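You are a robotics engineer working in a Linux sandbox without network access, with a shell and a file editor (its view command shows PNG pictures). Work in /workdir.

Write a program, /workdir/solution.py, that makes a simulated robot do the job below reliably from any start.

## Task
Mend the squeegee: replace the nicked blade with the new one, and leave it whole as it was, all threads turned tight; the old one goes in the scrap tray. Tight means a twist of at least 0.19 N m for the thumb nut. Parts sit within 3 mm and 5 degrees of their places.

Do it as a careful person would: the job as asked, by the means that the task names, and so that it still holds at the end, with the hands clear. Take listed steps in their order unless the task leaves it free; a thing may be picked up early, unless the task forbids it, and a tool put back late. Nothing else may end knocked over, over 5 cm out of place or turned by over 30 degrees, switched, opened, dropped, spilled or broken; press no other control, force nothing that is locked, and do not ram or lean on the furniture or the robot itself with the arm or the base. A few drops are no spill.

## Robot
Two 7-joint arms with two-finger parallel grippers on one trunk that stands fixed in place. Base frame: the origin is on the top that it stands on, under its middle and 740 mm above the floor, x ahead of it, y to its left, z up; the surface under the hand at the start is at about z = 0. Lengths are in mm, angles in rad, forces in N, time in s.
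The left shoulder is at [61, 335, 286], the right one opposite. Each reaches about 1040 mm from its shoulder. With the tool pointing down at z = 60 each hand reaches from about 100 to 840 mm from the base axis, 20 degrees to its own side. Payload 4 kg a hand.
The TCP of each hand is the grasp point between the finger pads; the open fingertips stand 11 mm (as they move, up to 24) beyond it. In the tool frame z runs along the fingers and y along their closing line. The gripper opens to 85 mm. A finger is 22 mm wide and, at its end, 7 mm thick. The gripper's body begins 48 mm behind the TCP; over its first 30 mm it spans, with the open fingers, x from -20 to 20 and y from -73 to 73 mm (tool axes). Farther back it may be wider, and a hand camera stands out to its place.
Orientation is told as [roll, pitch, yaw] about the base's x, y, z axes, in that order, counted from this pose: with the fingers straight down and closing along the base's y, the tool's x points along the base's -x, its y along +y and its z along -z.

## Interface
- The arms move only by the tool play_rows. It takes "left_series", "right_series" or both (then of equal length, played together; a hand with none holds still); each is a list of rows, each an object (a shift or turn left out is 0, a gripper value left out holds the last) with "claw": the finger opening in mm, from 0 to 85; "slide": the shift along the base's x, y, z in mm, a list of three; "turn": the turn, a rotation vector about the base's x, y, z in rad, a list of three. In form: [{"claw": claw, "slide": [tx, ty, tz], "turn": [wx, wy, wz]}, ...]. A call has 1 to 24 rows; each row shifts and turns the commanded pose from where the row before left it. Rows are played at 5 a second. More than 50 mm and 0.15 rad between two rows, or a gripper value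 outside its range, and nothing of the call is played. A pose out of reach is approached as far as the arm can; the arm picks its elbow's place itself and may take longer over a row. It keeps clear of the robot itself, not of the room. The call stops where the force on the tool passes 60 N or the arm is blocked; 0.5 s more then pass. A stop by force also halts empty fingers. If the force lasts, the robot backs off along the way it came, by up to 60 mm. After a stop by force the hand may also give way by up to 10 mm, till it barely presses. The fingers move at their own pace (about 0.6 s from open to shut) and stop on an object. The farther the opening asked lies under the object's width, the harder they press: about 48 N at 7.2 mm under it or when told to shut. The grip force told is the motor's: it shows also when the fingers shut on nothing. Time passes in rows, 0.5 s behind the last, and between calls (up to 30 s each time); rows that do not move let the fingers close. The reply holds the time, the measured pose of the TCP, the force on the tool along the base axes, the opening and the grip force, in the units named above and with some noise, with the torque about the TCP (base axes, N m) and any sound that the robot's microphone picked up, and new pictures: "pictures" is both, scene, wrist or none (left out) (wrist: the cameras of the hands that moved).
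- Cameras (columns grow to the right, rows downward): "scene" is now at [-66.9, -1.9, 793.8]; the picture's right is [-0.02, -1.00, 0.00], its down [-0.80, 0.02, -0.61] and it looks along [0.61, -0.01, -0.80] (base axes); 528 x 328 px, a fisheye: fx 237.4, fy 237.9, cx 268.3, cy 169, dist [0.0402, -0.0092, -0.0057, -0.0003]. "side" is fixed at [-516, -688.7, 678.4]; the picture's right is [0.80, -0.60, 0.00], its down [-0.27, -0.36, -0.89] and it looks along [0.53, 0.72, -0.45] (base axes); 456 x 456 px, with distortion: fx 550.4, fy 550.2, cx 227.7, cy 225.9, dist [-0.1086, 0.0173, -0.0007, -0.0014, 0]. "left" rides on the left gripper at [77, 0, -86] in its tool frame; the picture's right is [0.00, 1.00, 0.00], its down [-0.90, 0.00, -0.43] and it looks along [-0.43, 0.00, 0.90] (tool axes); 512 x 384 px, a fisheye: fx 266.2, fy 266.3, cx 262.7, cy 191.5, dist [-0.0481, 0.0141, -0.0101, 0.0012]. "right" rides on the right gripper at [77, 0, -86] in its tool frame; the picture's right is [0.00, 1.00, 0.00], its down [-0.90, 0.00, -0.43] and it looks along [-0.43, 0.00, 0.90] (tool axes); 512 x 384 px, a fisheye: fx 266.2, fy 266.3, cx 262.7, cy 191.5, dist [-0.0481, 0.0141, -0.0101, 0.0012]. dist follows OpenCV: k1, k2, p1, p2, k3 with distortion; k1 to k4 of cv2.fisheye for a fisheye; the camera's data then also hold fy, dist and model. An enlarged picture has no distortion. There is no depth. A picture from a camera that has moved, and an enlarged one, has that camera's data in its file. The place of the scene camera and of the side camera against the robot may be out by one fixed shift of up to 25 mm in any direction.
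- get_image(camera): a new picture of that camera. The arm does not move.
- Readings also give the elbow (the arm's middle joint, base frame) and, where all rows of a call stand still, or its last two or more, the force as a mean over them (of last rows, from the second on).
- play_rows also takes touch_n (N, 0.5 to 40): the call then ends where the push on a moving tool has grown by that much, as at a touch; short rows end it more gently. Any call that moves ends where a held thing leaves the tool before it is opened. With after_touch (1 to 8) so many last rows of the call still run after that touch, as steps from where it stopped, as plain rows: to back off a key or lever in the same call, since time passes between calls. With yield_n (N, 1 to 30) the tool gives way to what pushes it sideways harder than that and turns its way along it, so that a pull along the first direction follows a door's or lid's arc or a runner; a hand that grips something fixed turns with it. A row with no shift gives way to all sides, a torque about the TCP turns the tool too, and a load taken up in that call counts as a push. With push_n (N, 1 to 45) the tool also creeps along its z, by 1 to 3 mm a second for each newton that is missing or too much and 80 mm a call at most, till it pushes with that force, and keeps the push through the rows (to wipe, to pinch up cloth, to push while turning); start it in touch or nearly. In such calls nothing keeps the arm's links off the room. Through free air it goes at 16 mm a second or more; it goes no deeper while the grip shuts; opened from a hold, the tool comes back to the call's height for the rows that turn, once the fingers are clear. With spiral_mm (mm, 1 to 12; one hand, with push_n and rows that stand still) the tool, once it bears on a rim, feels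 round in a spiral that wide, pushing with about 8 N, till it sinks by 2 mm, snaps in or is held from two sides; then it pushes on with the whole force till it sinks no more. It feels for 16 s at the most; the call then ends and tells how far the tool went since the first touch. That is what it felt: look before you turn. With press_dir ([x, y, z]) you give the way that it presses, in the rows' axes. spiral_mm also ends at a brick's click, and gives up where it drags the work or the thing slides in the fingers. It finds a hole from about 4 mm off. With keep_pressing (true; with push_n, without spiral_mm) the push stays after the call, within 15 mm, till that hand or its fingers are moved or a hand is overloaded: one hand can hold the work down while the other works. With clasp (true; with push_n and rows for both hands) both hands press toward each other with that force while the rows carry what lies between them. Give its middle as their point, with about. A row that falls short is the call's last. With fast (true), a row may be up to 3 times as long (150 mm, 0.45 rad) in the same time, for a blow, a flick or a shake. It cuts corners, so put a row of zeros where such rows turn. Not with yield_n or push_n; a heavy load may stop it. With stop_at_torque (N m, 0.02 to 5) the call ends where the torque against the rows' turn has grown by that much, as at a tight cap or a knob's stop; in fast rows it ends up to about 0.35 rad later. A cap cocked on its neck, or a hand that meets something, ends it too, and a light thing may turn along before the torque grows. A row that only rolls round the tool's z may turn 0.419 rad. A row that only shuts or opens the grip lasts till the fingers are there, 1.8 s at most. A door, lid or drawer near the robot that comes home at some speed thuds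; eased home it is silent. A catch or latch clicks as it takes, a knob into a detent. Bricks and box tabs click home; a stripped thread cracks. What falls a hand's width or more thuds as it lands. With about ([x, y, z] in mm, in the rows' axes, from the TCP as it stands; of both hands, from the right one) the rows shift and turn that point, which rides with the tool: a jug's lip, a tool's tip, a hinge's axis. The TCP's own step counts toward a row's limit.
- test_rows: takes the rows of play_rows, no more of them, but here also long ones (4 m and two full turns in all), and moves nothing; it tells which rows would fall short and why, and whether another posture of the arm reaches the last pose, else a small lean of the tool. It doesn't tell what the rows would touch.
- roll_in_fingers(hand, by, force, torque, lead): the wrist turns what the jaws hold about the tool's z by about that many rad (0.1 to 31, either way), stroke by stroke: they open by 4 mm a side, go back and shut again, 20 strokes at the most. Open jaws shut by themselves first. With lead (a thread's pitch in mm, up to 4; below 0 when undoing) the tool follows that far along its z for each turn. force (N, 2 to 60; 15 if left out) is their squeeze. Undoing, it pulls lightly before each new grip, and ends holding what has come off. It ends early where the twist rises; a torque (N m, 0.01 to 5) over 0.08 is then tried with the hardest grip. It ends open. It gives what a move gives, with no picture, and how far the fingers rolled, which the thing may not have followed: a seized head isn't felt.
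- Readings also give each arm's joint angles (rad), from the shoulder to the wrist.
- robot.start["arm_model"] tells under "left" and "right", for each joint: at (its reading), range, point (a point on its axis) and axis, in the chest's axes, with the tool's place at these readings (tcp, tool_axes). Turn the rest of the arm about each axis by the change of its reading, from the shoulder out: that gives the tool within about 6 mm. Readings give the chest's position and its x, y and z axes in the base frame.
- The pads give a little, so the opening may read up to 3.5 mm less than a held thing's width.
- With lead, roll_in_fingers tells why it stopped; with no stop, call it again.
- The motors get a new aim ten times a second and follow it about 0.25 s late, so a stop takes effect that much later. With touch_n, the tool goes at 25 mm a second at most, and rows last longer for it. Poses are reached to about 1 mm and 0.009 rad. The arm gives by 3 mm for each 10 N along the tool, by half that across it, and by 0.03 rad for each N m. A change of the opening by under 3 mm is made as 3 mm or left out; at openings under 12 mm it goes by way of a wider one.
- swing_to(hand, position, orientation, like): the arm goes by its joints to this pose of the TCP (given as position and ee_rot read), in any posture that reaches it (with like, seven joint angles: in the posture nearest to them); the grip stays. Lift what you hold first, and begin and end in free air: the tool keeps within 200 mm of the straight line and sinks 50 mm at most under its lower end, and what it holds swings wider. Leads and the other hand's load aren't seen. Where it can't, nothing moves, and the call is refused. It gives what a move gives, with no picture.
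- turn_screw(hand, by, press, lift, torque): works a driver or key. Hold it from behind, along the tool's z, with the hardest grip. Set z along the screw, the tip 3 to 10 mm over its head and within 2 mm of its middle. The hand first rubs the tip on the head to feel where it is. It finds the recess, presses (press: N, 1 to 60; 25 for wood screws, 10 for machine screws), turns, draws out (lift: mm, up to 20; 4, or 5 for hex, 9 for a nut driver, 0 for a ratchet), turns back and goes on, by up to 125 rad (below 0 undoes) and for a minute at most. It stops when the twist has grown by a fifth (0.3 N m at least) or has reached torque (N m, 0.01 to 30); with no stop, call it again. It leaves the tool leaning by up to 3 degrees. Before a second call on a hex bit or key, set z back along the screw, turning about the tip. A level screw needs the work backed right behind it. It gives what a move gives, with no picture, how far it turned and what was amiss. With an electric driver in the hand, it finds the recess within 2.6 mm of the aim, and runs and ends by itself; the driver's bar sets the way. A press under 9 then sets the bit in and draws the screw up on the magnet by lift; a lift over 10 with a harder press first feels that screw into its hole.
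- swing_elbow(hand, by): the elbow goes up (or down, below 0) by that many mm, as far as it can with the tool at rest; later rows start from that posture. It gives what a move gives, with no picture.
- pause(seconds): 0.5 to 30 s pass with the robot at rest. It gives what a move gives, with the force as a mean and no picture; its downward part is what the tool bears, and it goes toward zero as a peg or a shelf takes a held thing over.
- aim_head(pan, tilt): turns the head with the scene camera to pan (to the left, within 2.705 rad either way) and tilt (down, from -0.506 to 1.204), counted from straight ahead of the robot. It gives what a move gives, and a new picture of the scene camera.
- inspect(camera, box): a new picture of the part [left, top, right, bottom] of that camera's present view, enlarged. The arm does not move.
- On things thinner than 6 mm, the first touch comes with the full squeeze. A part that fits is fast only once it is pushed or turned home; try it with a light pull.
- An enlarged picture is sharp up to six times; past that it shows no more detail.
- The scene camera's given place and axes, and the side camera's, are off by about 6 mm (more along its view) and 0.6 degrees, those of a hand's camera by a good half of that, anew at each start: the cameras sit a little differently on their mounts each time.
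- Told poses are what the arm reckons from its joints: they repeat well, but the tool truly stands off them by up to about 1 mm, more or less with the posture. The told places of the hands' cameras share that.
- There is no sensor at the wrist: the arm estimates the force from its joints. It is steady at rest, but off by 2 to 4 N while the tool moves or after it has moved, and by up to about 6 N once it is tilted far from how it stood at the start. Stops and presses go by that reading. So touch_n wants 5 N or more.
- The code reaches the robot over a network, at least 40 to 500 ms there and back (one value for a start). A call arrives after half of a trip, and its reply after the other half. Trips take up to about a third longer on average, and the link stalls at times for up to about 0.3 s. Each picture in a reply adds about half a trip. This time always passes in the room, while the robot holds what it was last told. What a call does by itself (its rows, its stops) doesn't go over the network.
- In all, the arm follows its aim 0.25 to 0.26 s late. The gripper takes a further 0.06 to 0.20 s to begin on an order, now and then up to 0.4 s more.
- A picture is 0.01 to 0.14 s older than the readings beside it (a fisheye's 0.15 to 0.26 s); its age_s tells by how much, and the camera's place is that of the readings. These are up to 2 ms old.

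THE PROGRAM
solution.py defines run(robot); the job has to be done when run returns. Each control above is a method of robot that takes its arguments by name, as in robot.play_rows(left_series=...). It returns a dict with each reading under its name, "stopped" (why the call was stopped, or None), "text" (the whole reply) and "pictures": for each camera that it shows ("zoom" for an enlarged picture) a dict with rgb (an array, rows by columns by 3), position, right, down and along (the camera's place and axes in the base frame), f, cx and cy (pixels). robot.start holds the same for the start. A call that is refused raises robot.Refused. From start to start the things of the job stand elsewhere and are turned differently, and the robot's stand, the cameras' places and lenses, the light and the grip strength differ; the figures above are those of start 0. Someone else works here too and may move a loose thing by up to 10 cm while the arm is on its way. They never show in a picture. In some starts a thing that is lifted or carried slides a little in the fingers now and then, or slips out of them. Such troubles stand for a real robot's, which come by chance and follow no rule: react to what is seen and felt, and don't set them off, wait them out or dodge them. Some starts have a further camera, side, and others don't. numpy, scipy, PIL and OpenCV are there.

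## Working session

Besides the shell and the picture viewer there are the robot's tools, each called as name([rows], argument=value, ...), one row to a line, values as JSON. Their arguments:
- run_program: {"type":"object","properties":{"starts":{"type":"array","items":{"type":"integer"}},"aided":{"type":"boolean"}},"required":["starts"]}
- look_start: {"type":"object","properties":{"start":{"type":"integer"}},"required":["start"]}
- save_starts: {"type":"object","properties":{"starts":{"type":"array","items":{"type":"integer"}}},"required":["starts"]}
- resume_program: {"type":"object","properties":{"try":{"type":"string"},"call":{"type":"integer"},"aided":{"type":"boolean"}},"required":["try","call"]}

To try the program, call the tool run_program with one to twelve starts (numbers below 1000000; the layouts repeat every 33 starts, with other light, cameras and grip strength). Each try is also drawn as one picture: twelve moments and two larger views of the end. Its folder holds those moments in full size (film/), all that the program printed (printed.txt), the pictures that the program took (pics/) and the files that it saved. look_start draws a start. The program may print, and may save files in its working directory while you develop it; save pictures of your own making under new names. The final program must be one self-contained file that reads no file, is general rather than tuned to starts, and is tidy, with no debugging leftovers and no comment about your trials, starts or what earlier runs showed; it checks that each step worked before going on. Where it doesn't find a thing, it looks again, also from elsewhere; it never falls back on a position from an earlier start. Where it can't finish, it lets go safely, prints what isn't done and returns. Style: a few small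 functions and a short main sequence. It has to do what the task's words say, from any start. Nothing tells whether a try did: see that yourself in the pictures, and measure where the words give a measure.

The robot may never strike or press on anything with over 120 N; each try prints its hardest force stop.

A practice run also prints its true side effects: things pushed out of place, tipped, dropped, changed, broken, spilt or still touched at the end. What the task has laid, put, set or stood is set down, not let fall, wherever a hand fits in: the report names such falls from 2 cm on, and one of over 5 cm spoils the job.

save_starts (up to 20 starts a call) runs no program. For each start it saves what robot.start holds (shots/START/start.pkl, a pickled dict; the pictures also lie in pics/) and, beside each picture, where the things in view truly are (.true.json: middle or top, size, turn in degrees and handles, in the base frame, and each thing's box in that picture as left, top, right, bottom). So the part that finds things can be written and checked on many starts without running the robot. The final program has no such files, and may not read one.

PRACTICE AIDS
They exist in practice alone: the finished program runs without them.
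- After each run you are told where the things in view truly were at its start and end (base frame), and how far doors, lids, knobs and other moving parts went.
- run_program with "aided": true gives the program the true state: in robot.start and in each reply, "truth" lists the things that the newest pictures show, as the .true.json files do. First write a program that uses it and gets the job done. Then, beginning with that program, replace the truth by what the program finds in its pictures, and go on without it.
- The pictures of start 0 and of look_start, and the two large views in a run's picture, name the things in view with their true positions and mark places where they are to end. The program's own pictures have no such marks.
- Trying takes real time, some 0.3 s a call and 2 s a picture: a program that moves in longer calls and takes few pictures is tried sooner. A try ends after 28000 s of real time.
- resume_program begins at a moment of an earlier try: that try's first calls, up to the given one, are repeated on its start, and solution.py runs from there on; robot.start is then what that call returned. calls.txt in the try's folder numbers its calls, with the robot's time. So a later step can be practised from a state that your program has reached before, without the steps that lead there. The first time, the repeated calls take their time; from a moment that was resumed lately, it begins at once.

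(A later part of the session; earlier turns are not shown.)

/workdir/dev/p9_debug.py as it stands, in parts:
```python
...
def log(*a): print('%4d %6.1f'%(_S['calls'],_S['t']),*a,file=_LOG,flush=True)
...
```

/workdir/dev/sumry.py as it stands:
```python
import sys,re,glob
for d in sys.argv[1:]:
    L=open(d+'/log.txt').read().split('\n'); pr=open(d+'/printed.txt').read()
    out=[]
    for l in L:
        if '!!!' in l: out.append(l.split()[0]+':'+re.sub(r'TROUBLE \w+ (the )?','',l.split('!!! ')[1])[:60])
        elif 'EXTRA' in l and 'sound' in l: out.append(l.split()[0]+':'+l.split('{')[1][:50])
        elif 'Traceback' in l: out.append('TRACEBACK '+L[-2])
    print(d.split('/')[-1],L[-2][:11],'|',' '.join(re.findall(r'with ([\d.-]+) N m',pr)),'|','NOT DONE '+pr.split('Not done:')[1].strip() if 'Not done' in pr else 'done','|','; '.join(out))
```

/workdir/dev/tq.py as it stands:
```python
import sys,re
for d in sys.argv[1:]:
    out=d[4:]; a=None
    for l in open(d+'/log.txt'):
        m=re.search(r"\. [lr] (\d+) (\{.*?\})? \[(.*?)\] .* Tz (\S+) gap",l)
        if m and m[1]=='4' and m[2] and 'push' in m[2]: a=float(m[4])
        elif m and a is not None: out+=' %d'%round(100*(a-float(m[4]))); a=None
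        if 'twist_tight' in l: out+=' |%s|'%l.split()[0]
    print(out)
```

run_program(starts=[239,262,240,231,245,261,244,251,255,233,235,259])

```text
start 239: the program ran to its end; ended at 1675 s after 640 calls; force stops 0; side effects: none; picture: runs/037_start239/film.png
truly, at the start (base frame, mm): squeegee handle middle [175.0, -4.0, 18.0], turned -100.0 degrees; new blade middle [288.0, 256.0, 17.0], turned -52.0 degrees; clamp bar middle [142.0, 2.0, 25.0], turned -100.0 degrees; thumb nut middle [153.0, 63.0, 36.0], turned -100.0 degrees; thumb nut middle [132.0, -59.0, 36.0], turned -100.0 degrees; nicked blade middle [130.0, 4.0, 16.0], turned -100.0 degrees; scrap top [298.0, -328.0, 4.0], turned -72.0 degrees; leaflet middle [533.0, -72.0, 133.0], turned -91.0 degrees; blade rest middle [288.0, 256.0, 6.0], turned -52.0 degrees; scrap tray middle [298.0, -328.0, 15.0], turned -72.0 degrees
truly, at the end (base frame, mm): squeegee handle middle [177.0, 4.0, 18.0], turned -101.0 degrees; new blade middle [132.0, 14.0, 16.0], turned -101.0 degrees; clamp bar middle [145.0, 11.0, 25.0], turned -101.0 degrees; thumb nut middle [157.0, 71.0, 36.0], turned 117.0 degrees; thumb nut middle [133.0, -50.0, 36.0], turned 115.0 degrees; nicked blade middle [299.0, -329.0, 9.0], turned -72.0 degrees; scrap top [298.0, -328.0, 4.0], turned -72.0 degrees; cloud piece middle [344.0, -883.0, 12.0], turned -78.0 degrees; headland piece middle [232.0, -875.0, 12.0], turned -73.0 degrees; relief ink tin middle [620.0, -712.0, 35.0], turned -84.0 degrees; sky piece middle [329.0, -1004.0, 12.0], turned -99.0 degrees; relief ink tin middle [640.0, -832.0, 28.0], turned -67.0 degrees; hull piece middle [219.0, -1012.0, 12.0], turned -104.0 degrees
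Setback: the clamp bar is not in the fingers.
The first nut resists with 0.29 N m.
The second nut resists with 0.28 N m.

start 262: the program ran to its end; ended at 1943 s after 771 calls; force stops 0; side effects: none; picture: runs/037_start262/film.png
truly, at the start (base frame, mm): squeegee handle middle [156.0, 56.0, 18.0], turned -103.0 degrees; new blade middle [281.0, 394.0, 17.0], turned -66.0 degrees; clamp bar middle [124.0, 64.0, 25.0], turned -103.0 degrees; thumb nut middle [138.0, 124.0, 36.0], turned -103.0 degrees; thumb nut middle [110.0, 3.0, 36.0], turned -103.0 degrees; nicked blade middle [111.0, 67.0, 16.0], turned -103.0 degrees; scrap top [273.0, -232.0, 4.0], turned -102.0 degrees; leaflet middle [521.0, -16.0, 133.0], turned -93.0 degrees; blade rest middle [281.0, 394.0, 6.0], turned -66.0 degrees; scrap tray middle [273.0, -232.0, 15.0], turned -102.0 degrees
truly, at the end (base frame, mm): squeegee handle middle [162.0, 53.0, 18.0], turned -100.0 degrees; new blade middle [116.0, 62.0, 16.0], turned -100.0 degrees; clamp bar middle [129.0, 59.0, 25.0], turned -100.0 degrees; thumb nut middle [140.0, 120.0, 36.0], turned 97.0 degrees; thumb nut middle [119.0, -2.0, 36.0], turned 132.0 degrees; nicked blade middle [274.0, -233.0, 9.0], turned -102.0 degrees; scrap top [273.0, -232.0, 4.0], turned -102.0 degrees; cloud piece middle [294.0, -833.0, 12.0], turned -78.0 degrees; headland piece middle [182.0, -825.0, 12.0], turned -73.0 degrees; relief ink tin middle [570.0, -662.0, 35.0], turned -84.0 degrees; sky piece middle [279.0, -954.0, 12.0], turned -99.0 degrees; relief ink tin middle [590.0, -782.0, 28.0], turned -67.0 degrees; hull piece middle [169.0, -962.0, 12.0], turned -104.0 degrees
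Setback: the new blade is not in the fingers.
Setback: the right hand did not get there: out of reach.
Setback: the clamp bar is not where it should be.
The first nut resists with 0.29 N m.
The second nut resists with 0.31 N m.

start 240: the program ran to its end; ended at 2948 s after 1691 calls; force stops 0; side effects: none; picture: runs/037_start240/film.png
truly, at the start (base frame, mm): squeegee handle middle [412.0, 136.0, 18.0], turned -97.0 degrees; new blade middle [180.0, 217.0, 17.0], turned -79.0 degrees; clamp bar middle [379.0, 140.0, 25.0], turned -97.0 degrees; thumb nut middle [387.0, 202.0, 36.0], turned -97.0 degrees; thumb nut middle [372.0, 79.0, 36.0], turned -97.0 degrees; nicked blade middle [366.0, 142.0, 16.0], turned -97.0 degrees; scrap top [201.0, -131.0, 4.0], turned 156.0 degrees; leaflet middle [605.0, 43.0, 133.0], turned -89.0 degrees; scrap tray middle [201.0, -131.0, 15.0], turned 156.0 degrees; blade rest middle [180.0, 217.0, 6.0], turned -79.0 degrees
truly, at the end (base frame, mm): squeegee handle middle [431.0, 141.0, 18.0], turned -94.0 degrees; new blade middle [385.0, 144.0, 16.0], turned -95.0 degrees; clamp bar middle [398.0, 143.0, 25.0], turned -95.0 degrees; thumb nut middle [412.0, 196.0, 41.0], turned 59.0 degrees; thumb nut middle [393.0, 81.0, 36.0], turned 133.0 degrees; nicked blade middle [202.0, -131.0, 9.0], turned -24.0 degrees; scrap top [201.0, -131.0, 4.0], turned 156.0 degrees; cloud piece middle [344.0, -883.0, 12.0], turned -78.0 degrees; headland piece middle [232.0, -875.0, 12.0], turned -73.0 degrees; relief ink tin middle [620.0, -712.0, 35.0], turned -84.0 degrees; sky piece middle [330.0, -1004.0, 12.0], turned -99.0 degrees; hull piece middle [220.0, -1012.0, 12.0], turned -104.0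 degrees; relief ink tin middle [640.0, -832.0, 28.0], turned -67.0 degrees
Setback: the second nut has not come off.
Setback: the nicked blade is not in the fingers.
The first nut resists with 0.27 N m.
Setback: the second nut is not in the fingers.
Setback: the second nut is nowhere to be seen.
Setback: the second nut is nowhere to be seen.
Setback: the second nut is nowhere to be seen.
Setback: the second nut is nowhere to be seen.
Setback: the second nut is nowhere to be seen.
Setback: the second nut is nowhere to be seen.
Setback: the second nut is nowhere to be seen.
Setback: the second nut is nowhere to be seen.
Not done: tighten second nut

start 231: the program ran to its end; ended at 1708 s after 783 calls; force stops 0; side effects: none; picture: runs/037_start231/film.png
truly, at the start (base frame, mm): squeegee handle middle [223.0, 203.0, 18.0], turned -64.0 degrees; new blade middle [242.0, 537.0, 17.0], turned -124.0 degrees; clamp bar middle [194.0, 189.0, 25.0], turned -64.0 degrees; thumb nut middle [167.0, 245.0, 36.0], turned -64.0 degrees; thumb nut middle [220.0, 133.0, 36.0], turned -64.0 degrees; nicked blade middle [182.0, 183.0, 16.0], turned -64.0 degrees; scrap top [171.0, -88.0, 4.0], turned -77.0 degrees; leaflet middle [495.0, 228.0, 133.0], turned -83.0 degrees; scrap tray middle [171.0, -88.0, 15.0], turned -77.0 degrees; blade rest middle [242.0, 537.0, 6.0], turned -124.0 degrees
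truly, at the end (base frame, mm): squeegee handle middle [225.0, 204.0, 18.0], turned -65.0 degrees; new blade middle [183.0, 185.0, 16.0], turned -65.0 degrees; clamp bar middle [195.0, 191.0, 25.0], turned -65.0 degrees; thumb nut middle [169.0, 247.0, 36.0], turned 128.0 degrees; thumb nut middle [221.0, 134.0, 36.0], turned 145.0 degrees; nicked blade middle [171.0, -87.0, 9.0], turned -77.0 degrees; scrap top [171.0, -88.0, 4.0], turned -77.0 degrees; sky piece middle [330.0, -804.0, 12.0], turned -99.0 degrees; cloud piece middle [344.0, -683.0, 12.0], turned -78.0 degrees; headland piece middle [232.0, -675.0, 12.0], turned -73.0 degrees; hull piece middle [220.0, -812.0, 12.0], turned -104.0 degrees; blade rest middle [242.0, 537.0, 6.0], turned -124.0 degrees; relief ink tin middle [640.0, -632.0, 28.0], turned -67.0 degrees
Setback: the right hand did not get there: out of reach.
The first nut resists with 0.28 N m.
The second nut resists with 0.25 N m.

start 245: the program ran to its end; ended at 1926 s after 728 calls; force stops 0; side effects: none; picture: runs/037_start245/film.png
truly, at the start (base frame, mm): squeegee handle middle [239.0, 215.0, 18.0], turned -99.0 degrees; new blade middle [198.0, 501.0, 17.0], turned -117.0 degrees; clamp bar middle [206.0, 220.0, 25.0], turned -99.0 degrees; thumb nut middle [216.0, 281.0, 36.0], turned -99.0 degrees; thumb nut middle [197.0, 158.0, 36.0], turned -99.0 degrees; nicked blade middle [194.0, 222.0, 16.0], turned -99.0 degrees; scrap top [185.0, -90.0, 4.0], turned -81.0 degrees; leaflet middle [477.0, 146.0, 133.0], turned -76.0 degrees; scrap tray middle [185.0, -90.0, 15.0], turned -81.0 degrees; blade rest middle [198.0, 501.0, 6.0], turned -117.0 degrees
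truly, at the end (base frame, mm): squeegee handle middle [238.0, 219.0, 18.0], turned -99.0 degrees; new blade middle [193.0, 227.0, 16.0], turned -99.0 degrees; clamp bar middle [205.0, 224.0, 25.0], turned -99.0 degrees; thumb nut middle [215.0, 285.0, 36.0], turned 114.0 degrees; thumb nut middle [196.0, 163.0, 36.0], turned 118.0 degrees; nicked blade middle [187.0, -91.0, 9.0], turned -81.0 degrees; scrap top [185.0, -90.0, 4.0], turned -81.0 degrees; sky piece middle [329.0, -804.0, 12.0], turned -99.0 degrees; cloud piece middle [344.0, -683.0, 12.0], turned -78.0 degrees; headland piece middle [232.0, -675.0, 12.0], turned -73.0 degrees; hull piece middle [219.0, -812.0, 12.0], turned -104.0 degrees; blade rest middle [198.0, 501.0, 6.0], turned -117.0 degrees; relief ink tin middle [640.0, -632.0, 28.0], turned -67.0 degrees
Setback: the left hand did not get there: out of reach.
The first nut resists with 0.29 N m.
The second nut resists with 0.27 N m.

start 261: the program ran to its end; ended at 1488 s after 613 calls; force stops 0; side effects: none; picture: runs/037_start261/film.png
truly, at the start (base frame, mm): squeegee handle middle [323.0, 52.0, 18.0], turned -147.0 degrees; new blade middle [165.0, 321.0, 17.0], turned -92.0 degrees; clamp bar middle [305.0, 80.0, 25.0], turned -147.0 degrees; thumb nut middle [357.0, 113.0, 36.0], turned -147.0 degrees; thumb nut middle [253.0, 46.0, 36.0], turned -147.0 degrees; nicked blade middle [298.0, 91.0, 16.0], turned -147.0 degrees; scrap top [345.0, -233.0, 4.0], turned -114.0 degrees; leaflet middle [593.0, 75.0, 133.0], turned -92.0 degrees; scrap tray middle [345.0, -233.0, 15.0], turned -114.0 degrees; blade rest middle [165.0, 321.0, 6.0], turned -92.0 degrees; screen ink pot middle [620.0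, -388.0, 65.0], turned -102.0 degrees
truly, at the end (base frame, mm): squeegee handle middle [323.0, 56.0, 18.0], turned -148.0 degrees; new blade middle [299.0, 95.0, 16.0], turned -148.0 degrees; clamp bar middle [306.0, 84.0, 25.0], turned -148.0 degrees; thumb nut middle [358.0, 117.0, 36.0], turned 64.0 degrees; thumb nut middle [254.0, 50.0, 36.0], turned 57.0 degrees; nicked blade middle [345.0, -233.0, 9.0], turned -114.0 degrees; scrap top [345.0, -233.0, 4.0], turned -114.0 degrees; cloud piece middle [344.0, -783.0, 12.0], turned -78.0 degrees; headland piece middle [232.0, -775.0, 12.0], turned -73.0 degrees; sky piece middle [329.0, -904.0, 12.0], turned -99.0 degrees; hull piece middle [219.0, -912.0, 12.0], turned -104.0 degrees; relief ink tin middle [640.0, -732.0, 28.0], turned -67.0 degrees; relief ink tin middle [620.0, -612.0, 35.0], turned -84.0 degrees
The first nut resists with 0.35 N m.
The second nut resists with 0.41 N m.

start 244: the program ran to its end; ended at 1543 s after 594 calls; force stops 0; side effects: none; picture: runs/037_start244/film.png
truly, at the start (base frame, mm): squeegee handle middle [265.0, 9.0, 18.0], turned -101.0 degrees; new blade middle [188.0, 299.0, 17.0], turned -91.0 degrees; clamp bar middle [233.0, 16.0, 25.0], turned -102.0 degrees; thumb nut middle [245.0, 76.0, 36.0], turned -101.0 degrees; thumb nut middle [220.0, -45.0, 36.0], turned -101.0 degrees; nicked blade middle [220.0, 18.0, 16.0], turned -101.0 degrees; scrap top [369.0, -345.0, 4.0], turned -93.0 degrees; leaflet middle [577.0, 9.0, 133.0], turned -85.0 degrees; scrap tray middle [369.0, -345.0, 15.0], turned -93.0 degrees; blade rest middle [188.0, 299.0, 6.0], turned -91.0 degrees
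truly, at the end (base frame, mm): squeegee handle middle [262.0, 10.0, 18.0], turned -100.0 degrees; new blade middle [217.0, 18.0, 16.0], turned -100.0 degrees; clamp bar middle [230.0, 16.0, 25.0], turned -100.0 degrees; thumb nut middle [240.0, 77.0, 36.0], turned 120.0 degrees; thumb nut middle [220.0, -45.0, 36.0], turned 110.0 degrees; nicked blade middle [371.0, -344.0, 9.0], turned -93.0 degrees; scrap top [369.0, -345.0, 4.0], turned -93.0 degrees; cloud piece middle [344.0, -883.0, 12.0], turned -78.0 degrees; headland piece middle [232.0, -875.0, 12.0], turned -73.0 degrees; relief ink tin middle [620.0, -712.0, 35.0], turned -84.0 degrees; sky piece middle [329.0, -1004.0, 12.0], turned -99.0 degrees; hull piece middle [219.0, -1012.0, 12.0], turned -104.0 degrees; relief ink tin middle [640.0, -832.0, 28.0], turned -67.0 degrees
The first nut resists with 0.28 N m.
The second nut resists with 0.35 N m.

start 251: the program ran to its end; ended at 1571 s after 613 calls; force stops 0; side effects: none; picture: runs/037_start251/film.png
truly, at the start (base frame, mm): squeegee handle middle [219.0, -26.0, 18.0], turned -92.0 degrees; new blade middle [164.0, 259.0, 17.0], turned -82.0 degrees; clamp bar middle [186.0, -25.0, 25.0], turned -92.0 degrees; thumb nut middle [189.0, 37.0, 36.0], turned -92.0 degrees; thumb nut middle [184.0, -87.0, 36.0], turned -92.0 degrees; nicked blade middle [173.0, -25.0, 16.0], turned -92.0 degrees; scrap top [324.0, -377.0, 4.0], turned -101.0 degrees; leaflet middle [480.0, 21.0, 133.0], turned -85.0 degrees; screen ink pot middle [620.0, -538.0, 65.0], turned -102.0 degrees; scrap tray middle [324.0, -377.0, 15.0], turned -101.0 degrees; blade rest middle [164.0, 259.0, 6.0], turned -82.0 degrees; relief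 ink tin middle [620.0, -762.0, 35.0], turned -84.0 degrees
truly, at the end (base frame, mm): squeegee handle middle [237.0, -41.0, 18.0], turned -105.0 degrees; new blade middle [192.0, -29.0, 16.0], turned -105.0 degrees; clamp bar middle [205.0, -32.0, 25.0], turned -105.0 degrees; thumb nut middle [221.0, 28.0, 36.0], turned 108.0 degrees; thumb nut middle [189.0, -92.0, 36.0], turned 104.0 degrees; nicked blade middle [324.0, -378.0, 9.0], turned -101.0 degrees; scrap top [324.0, -377.0, 4.0], turned -101.0 degrees; cloud piece middle [344.0, -933.0, 12.0], turned -78.0 degrees; headland piece middle [233.0, -925.0, 12.0], turned -73.0 degrees; relief ink tin middle [620.0, -762.0, 35.0], turned -84.0 degrees; screen ink pot middle [620.0, -538.0, 65.0], turned -102.0 degrees
The first nut resists with 0.38 N m.
The second nut resists with 0.25 N m.

start 255: the program ran to its end; ended at 1376 s after 560 calls; force stops 0; side effects: none; picture: runs/037_start255/film.png
truly, at the start (base frame, mm): squeegee handle middle [350.0, -186.0, 18.0], turned -52.0 degrees; new blade middle [120.0, -33.0, 17.0], turned -106.0 degrees; clamp bar middle [324.0, -206.0, 25.0], turned -52.0 degrees; thumb nut middle [286.0, -157.0, 36.0], turned -52.0 degrees; thumb nut middle [362.0, -255.0, 36.0], turned -52.0 degrees; nicked blade middle [313.0, -214.0, 16.0], turned -52.0 degrees; scrap top [294.0, -544.0, 4.0], turned -94.0 degrees; leaflet middle [593.0, -170.0, 133.0], turned -88.0 degrees; screen ink pot middle [620.0, -688.0, 65.0], turned -102.0 degrees; scrap tray middle [294.0, -544.0, 15.0], turned -94.0 degrees
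truly, at the end (base frame, mm): squeegee handle middle [364.0, -190.0, 18.0], turned -57.0 degrees; new blade middle [325.0, -216.0, 16.0], turned -57.0 degrees; clamp bar middle [336.0, -209.0, 25.0], turned -57.0 degrees; thumb nut middle [302.0, -157.0, 36.0], turned 152.0 degrees; thumb nut middle [370.0, -260.0, 36.0], turned 140.0 degrees; nicked blade middle [295.0, -542.0, 9.0], turned -94.0 degrees; scrap top [294.0, -544.0, 4.0], turned -94.0 degrees; scrap tray middle [294.0, -544.0, 15.0], turned -94.0 degrees; screen ink pot middle [620.0, -688.0, 65.0], turned -102.0 degrees; relief ink tin middle [620.0, -912.0, 35.0], turned -84.0 degrees
The first nut resists with 0.25 N m.
The second nut resists with 0.29 N m.

start 233: the program ran to its end; ended at 1603 s after 604 calls; force stops 0; side effects: none; picture: runs/037_start233/film.png
truly, at the start (base frame, mm): squeegee handle middle [215.0, -119.0, 18.0], turned -123.0 degrees; new blade middle [220.0, 179.0, 17.0], turned -115.0 degrees; clamp bar middle [187.0, -101.0, 25.0], turned -123.0 degrees; thumb nut middle [221.0, -49.0, 36.0], turned -123.0 degrees; thumb nut middle [153.0, -153.0, 36.0], turned -123.0 degrees; nicked blade middle [176.0, -94.0, 16.0], turned -123.0 degrees; scrap top [312.0, -444.0, 4.0], turned -85.0 degrees; leaflet middle [486.0, -44.0, 133.0], turned -98.0 degrees; screen ink pot middle [570.0, -588.0, 65.0], turned -102.0 degrees; relief ink tin middle [570.0, -812.0, 35.0], turned -84.0 degrees; scrap tray middle [312.0, -444.0, 15.0], turned -85.0 degrees; relief ink tin middle [590.0, -932.0, 28.0], turned -67.0 degrees
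truly, at the end (base frame, mm): squeegee handle middle [218.0, -120.0, 18.0], turned -123.0 degrees; new blade middle [180.0, -95.0, 16.0], turned -123.0 degrees; clamp bar middle [191.0, -102.0, 25.0], turned -124.0 degrees; thumb nut middle [225.0, -51.0, 36.0], turned 106.0 degrees; thumb nut middle [156.0, -154.0, 36.0], turned 85.0 degrees; nicked blade middle [312.0, -444.0, 9.0], turned -85.0 degrees; scrap top [312.0, -444.0, 4.0], turned -85.0 degrees; relief ink tin middle [570.0, -812.0, 35.0], turned -84.0 degrees; screen ink pot middle [570.0, -588.0, 65.0], turned -102.0 degrees; cloud piece middle [294.0, -983.0, 12.0], turned -78.0 degrees; headland piece middle [183.0, -975.0, 12.0], turned -73.0 degrees; relief ink tin middle [590.0, -932.0, 28.0], turned -67.0 degrees; scrap tray middle [312.0, -444.0, 15.0], turned -85.0 degrees
The first nut resists with 0.24 N m.
The second nut resists with 0.25 N m.

start 235: the program ran to its end; ended at 1552 s after 677 calls; force stops 0; side effects: none; picture: runs/037_start235/film.png
truly, at the start (base frame, mm): squeegee handle middle [314.0, -132.0, 18.0], turned -155.0 degrees; new blade middle [126.0, 155.0, 17.0], turned -83.0 degrees; clamp bar middle [301.0, -102.0, 25.0], turned -155.0 degrees; thumb nut middle [357.0, -76.0, 36.0], turned -155.0 degrees; thumb nut middle [244.0, -128.0, 36.0], turned -155.0 degrees; nicked blade middle [295.0, -90.0, 16.0], turned -155.0 degrees; scrap top [278.0, -413.0, 4.0], turned -74.0 degrees; screen ink pot middle [620.0, -588.0, 65.0], turned -102.0 degrees; leaflet middle [572.0, -114.0, 133.0], turned -93.0 degrees; relief ink tin middle [620.0, -812.0, 35.0], turned -84.0 degrees; scrap tray middle [278.0, -413.0, 15.0], turned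 -74.0 degrees
truly, at the end (base frame, mm): squeegee handle middle [318.0, -136.0, 18.0], turned -155.0 degrees; new blade middle [299.0, -94.0, 16.0], turned -155.0 degrees; clamp bar middle [304.0, -106.0, 25.0], turned -155.0 degrees; thumb nut middle [360.0, -80.0, 36.0], turned 47.0 degrees; thumb nut middle [248.0, -132.0, 36.0], turned 66.0 degrees; nicked blade middle [277.0, -412.0, 9.0], turned 106.0 degrees; scrap top [278.0, -413.0, 4.0], turned -74.0 degrees; cloud piece middle [344.0, -983.0, 12.0], turned -78.0 degrees; relief ink tin middle [620.0, -812.0, 35.0], turned -84.0 degrees; screen ink pot middle [620.0, -588.0, 65.0], turned -102.0 degrees; headland piece middle [233.0, -975.0, 12.0], turned -73.0 degrees
Setback: the first nut has slid in the fingers.
The first nut resists with 0.27 N m.
The second nut resists with 0.29 N m.

start 259: the program ran to its end; ended at 1448 s after 595 calls; force stops 0; side effects: none; picture: runs/037_start259/film.png
truly, at the start (base frame, mm): squeegee handle middle [244.0, 169.0, 18.0], turned -24.0 degrees; new blade middle [302.0, 417.0, 17.0], turned -64.0 degrees; clamp bar middle [230.0, 138.0, 25.0], turned -24.0 degrees; thumb nut middle [174.0, 164.0, 36.0], turned -24.0 degrees; thumb nut middle [287.0, 113.0, 36.0], turned -24.0 degrees; nicked blade middle [225.0, 127.0, 16.0], turned -24.0 degrees; scrap top [232.0, -89.0, 4.0], turned -167.0 degrees; leaflet middle [531.0, 101.0, 133.0], turned -78.0 degrees; blade rest middle [302.0, 417.0, 6.0], turned -64.0 degrees; scrap tray middle [232.0, -89.0, 15.0], turned -167.0 degrees
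truly, at the end (base frame, mm): squeegee handle middle [246.0, 174.0, 18.0], turned -24.0 degrees; new blade middle [227.0, 132.0, 16.0], turned -24.0 degrees; clamp bar middle [232.0, 144.0, 25.0], turned -24.0 degrees; thumb nut middle [176.0, 170.0, 36.0], turned -180.0 degrees; thumb nut middle [289.0, 119.0, 36.0], turned -163.0 degrees; nicked blade middle [232.0, -89.0, 9.0], turned 13.0 degrees; scrap top [232.0, -89.0, 4.0], turned -167.0 degrees; cloud piece middle [344.0, -783.0, 12.0], turned -78.0 degrees; headland piece middle [232.0, -775.0, 12.0], turned -73.0 degrees; sky piece middle [329.0, -904.0, 12.0], turned -99.0 degrees; hull piece middle [219.0, -912.0, 12.0], turned -104.0 degrees; relief ink tin middle [620.0, -612.0, 35.0], turned -84.0 degrees; relief ink tin middle [640.0, -732.0, 28.0], turned -67.0 degrees
The first nut resists with 0.26 N m.
The second nut resists with 0.26 N m.
```

```bash
cd /workdir/runs; python3 ../dev/sumry.py 037_start240 037_start262 037_start231 037_start245 | cut -c1-210; n=$(grep -m1 'second nut is not in the fingers' 037_start240/log.txt | awk '{print $1}'); ../dev/lg 037_start240 $((n-12)) $((n+50)) 'fit|lower|measure|TROUBLE|touch|spot' 165 | head -22; cat > ../dev/drift.py <<'EOF'
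import sys,re,numpy as np
for d in sys.argv[1:]:
    last=None; out=[]; steps=[]
    for l in open(d+'/log.txt'):
        m=re.search(r'>> (run_nut|bring|set_aside) (\w+ \w+)',l)
        if m: steps.append(m[1][:3]+':'+m[2].split()[0])
        m=re.search(r'measure handle .*-> \(([\d.]+),\[([^]]*)\]',l)
        if m and float(m[1])>0.7:
            p=np.array(m[2].split(),float)
            if last is not None and (np.hypot(*(p-last)[:2])>4.5 or abs(p[5]-last[5])>2.5): out.append('%s %s %.0fmm %.0fdeg'%(l.split()[0],'+'.join(steps),np.hypot(*(p-last)[:2]),p[5]-last[5]))
            last=p; steps=[]
    if out: print(d,'; '.join(out))
EOF
python3 ../dev/drift.py 03[4-7]_start*
```

```text
037_start240 1691 2947.8 | 0.27 | NOT DONE tighten second nut | 219:second nut has not come off; 346:nicked blade is not in the fingers; 628:second nut is not in the fingers; 805:second nut is nowhere to be see
037_start262  771 1943.2 | 0.29 0.31 | done | 319:new blade is not in the fingers; 372:right hand did not get there: out of reach; 506:clamp bar is not where it should be
037_start231  783 1707.6 | 0.28 0.25 | done | 404:right hand did not get there: out of reach
037_start245  728 1926.2 | 0.29 0.27 | done | 424:left hand did not get there: out of reach
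621 measure handle [398.7 143.6 0 0 0 -4.5] -> (0.97,[398.6 143.6 0 0 0 -4.6])
625 fit v110 [268.7 257.8 0.2 0 0 -7.2] -> ([268.7 257.7 0.2 0 0 -7.2],0.99)
627 . r 10 touch [267.7,258.5,25.8] [-0.002,0.002,-1.698] F [1.7,-1.2,2.1] Tz -0.07 gap 36.4 0.1 
628 !!! TROUBLE grasp the second nut is not in the fingers
644 measure second nut [268.7 257.7 0 0 0 -7.2] -> (0.03,[272.3 252.6 3 0 0 -7.2])
650 spot (v113,v114) second nut (268.71,257.68) 153.00 -> ((0.69,[361.2 285.2 0 0 0 0]),(0.67,[358.7 285.2 13 0 0 0]),(0.67,[358.7 285.2 28 0 0 0])) 
656 measure second nut [361.2 285.2 0 0 0 0] -> (1.01,[361 284.1 0.8 0 0 0])
662 measure handle [398.6 143.6 0 0 0 -4.6] -> (0.96,[398.5 143.9 0 0 0 -4.6])
674 fit v119 [361 284.1 0.8 0 0 0] -> ([360.3 283.6 0.8 0 0 0],1.00)
676 . l 10 touch [360.6,283.9,26.5] [0,0.002,2.128] F [0.6,-1.5,0.4] Tz 0.1 gap 35.6 0 
034_start206 387 bri:first 5mm -1deg; 417 bri:first 5mm -1deg
036_start222 606 bri:second+run:second 5mm -4deg
037_start240 277 run:second+set:second 8mm 4deg; 368 bri:nicked 8mm -1deg
037_start251 479 bri:first+run:first 18mm -13deg
037_start255 452 bri:first+run:first 9mm -5deg
037_start262 420 bri:new 7mm 3deg
```

```bash
cd /workdir/runs; ../dev/lg 037_start240 677 725 'fit|lower|measure|TROUBLE|spot|release' 150 | head -16; echo; ../dev/lg 037_start240 176 219 'measure second|run_nut|fit' 130;  echo; ../dev/lg 037_start251 400 479 'measure first|run_nut|lower|fit|twist|straddle' 130; n=$(grep '>> run_nut first' 037_start251/log.txt | tail -1 | awk '{print $1}'); ../dev/lg 037_start251 $n $((n+18)) '\. [lr] ' 110; python3 ../dev/tq.py 037_start251 037_start255 036_start222 | cut -c1-200
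```

```text
680 lower left [401 174.8 29 0 0 -4.6] -> 0.64 
684 fit v120 [359 147.5 45.9 -0.2 0 -4.5] -> ([359.2 148.1 45.9 -0.2 0 -4.5],0.93)
684 fit v120 [398.5 143.9 0 0 0 -4.6] -> ([397.6 142.6 0 0 0 -5.5],0.96)
686 lower left [403.5 204.3 35 0 0 -5.5] -> -0.06 
686 >> release left
695 measure second nut [403.7 204.5 34.9 0.1 0.2 -5.5] -> (0.30,[410.2 199.3 46.7 0.1 0.2 -5.5])
701 spot (v123,v124) second nut (403.67,204.51) 153.00 -> ((0.12,[496.2 222 13 0 0 0]),(0.10,[496.2 222 0 0 0 0]),(0.02,[548.7 282 28 0 0 0])) 
706 spot (v125) second nut (280.00,0.00) 720 4.00 -> ((0.14,[356 -176 13 0 0 0]),(0.13,[608 -720 0 0 0 0]),(0.13,[608 -720 28 0 0 0])) 
715 spot (v126,v127) second nut (356.00,-176.00) 153.00 -> ((0.13,[211 -178.5 28 0 0 0]),(0.07,[211 -178.5 13 0 0 0]),(0.01,[463.5 -278.5 0 0 0 0])) 
724 spot (v128,v129) second nut (360.00,240.00) 153.00 -> ((0.10,[415 197.5 28 0 0 0]),(0.03,[502.5 370 0 0 0 0]),(0.02,[502.5 367.5 13 0 0 0])) 

182 measure second nut [388.3 203.1 29 0 0 -7.5] -> (1.02,[388.2 203 28.9 0 0 -7.5])
182 >> run_nut second nut 6.70
205 measure second nut [388.2 203 28.9 0 0 -7.5] -> (1.01,[387.5 204.8 35.4 0 0 -7.5])
209 fit v041 [387.5 204.8 35.4 0 0 -7.5] -> ([387.5 205.1 35.4 0 0 -7.5],0.99)
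215 fit v042 [387.4 204.5 45.8 0 0 -7.5] -> ([387.3 204.1 45.8 0 0 -7.5],0.86)
215 fit v042 [380.1 141.7 0 0 0 -7.5] -> ([380.9 141.5 6 -5.1 0 -6.2],0.86)

402 measure first nut [187.8 -89.7 36.1 -0.2 0.1 -1.7] -> (0.98,[187.8 -89.4 35.3 -0.2 0.1 -1.7])
402 >> run_nut first nut -5.34
403 >> straddle first nut [187.8 -89.4 57 0 0 46.8]
417 >> straddle first nut [187.8 -89.4 57 0 0 -73.4]
461 twist_tight first nut -> 0.38 
404 . l 10 [187.4,-89.4,79.1] [-0.004,-0.005,-2.321] F [-1,-1.2,0.8] Tz 0.15 gap 36.5 0.1 
405 . l 11 touch [187.6,-89.6,57.6] [-0.004,-0.005,-2.323] F [-1.4,0.3,1.1] Tz 0.11 gap 36.5 0.1 
406 . l 1 [187.8,-89.8,57.8] [-0.002,-0.005,-2.323] F [-1.4,0.2,1.1] Tz 0.12 gap 24.3 17.5 
407 . l 24 push [187.9,-89.5,57.2] [0.002,-0.004,-2.323] F [-1.7,-0.2,1.6] Tz 0.12 gap 36.5 0.1 
408 . l 24 push [187.7,-89.7,57.1] [-0.002,-0.005,-2.322] F [-1.5,0.6,0.3] Tz 0.24 gap 36.5 0.1 
409 . l 24 push [187.7,-89.4,57.5] [0.001,-0.004,-2.326] F [-2,0,1.7] Tz 0.25 gap 36.5 0.2 
410 . l 24 push [187.8,-89.5,57.5] [0.002,-0.004,-2.325] F [-1.6,0.3,1.9] Tz -0.04 gap 36.5 0.1 
411 . l 24 push [187.8,-89.5,56.9] [-0.003,-0.003,-2.325] F [-1.1,-0.1,1.7] Tz 0.19 gap 36.5 0 
412 . l 24 push [187.1,-89.5,57.4] [0,-0.003,-2.323] F [-1.3,-1.9,0.9] Tz 0.26 gap 36.5 0.1 
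413 . l 24 push [187.2,-89.7,57.3] [0,-0.005,-2.323] F [-1.1,-0.4,0.7] Tz 0.12 gap 35.5 0.1 
414 . l 24 push [187.2,-89.5,57.5] [-0.007,-0.001,-2.321] F [-1.1,-1.2,1.9] Tz 0.05 gap 35.5 0.2 
415 . l 5 [187.6,-89,73.5] [-0.006,-0.002,-2.325] F [-1.8,-0.3,1] Tz 0.17 gap 35.5 0 
416 . l 2 [187.6,-89.3,109.8] [-0.002,-0.003,-2.325] F [-1.4,0.1,-0.1] Tz 0.31 gap 35.5 0 
418 . l 15 [187.5,-89.9,78.5] [-0.003,-0.004,1.862] F [-1.1,-0.4,2.1] Tz 0.14 gap 35.5 0 
419 . l 10 touch [187.7,-89.4,56] [0,0.005,1.857] F [-0.3,-0.9,0.4] Tz 0.07 gap 35.5 0.2 
420 . l 1 [187.5,-89.7,56.5] [0,0.005,1.857] F [-0.8,-1,1.5] Tz 0.19 gap 24.9 20 
start251 2 -2 1 5 -1 -8 -9 1 -11 -6 29 30 55 |461| 1 4 -4 -1 -1 4 -2 -3 2 2 32 37 1 27 46 |595|
start255 5 2 -19 -3 21 -5 12 31 22 21 |446| 4 -7 -3 -6 0 -5 17 35 36 |542|
start222 -1 4 -13 4 -3 0 -2 -6 -5 1 12 41 58 |481| 10 3 0 10 2 7 -1 -3 1 -7 -3 -3 2 38 31 17 |600|
```

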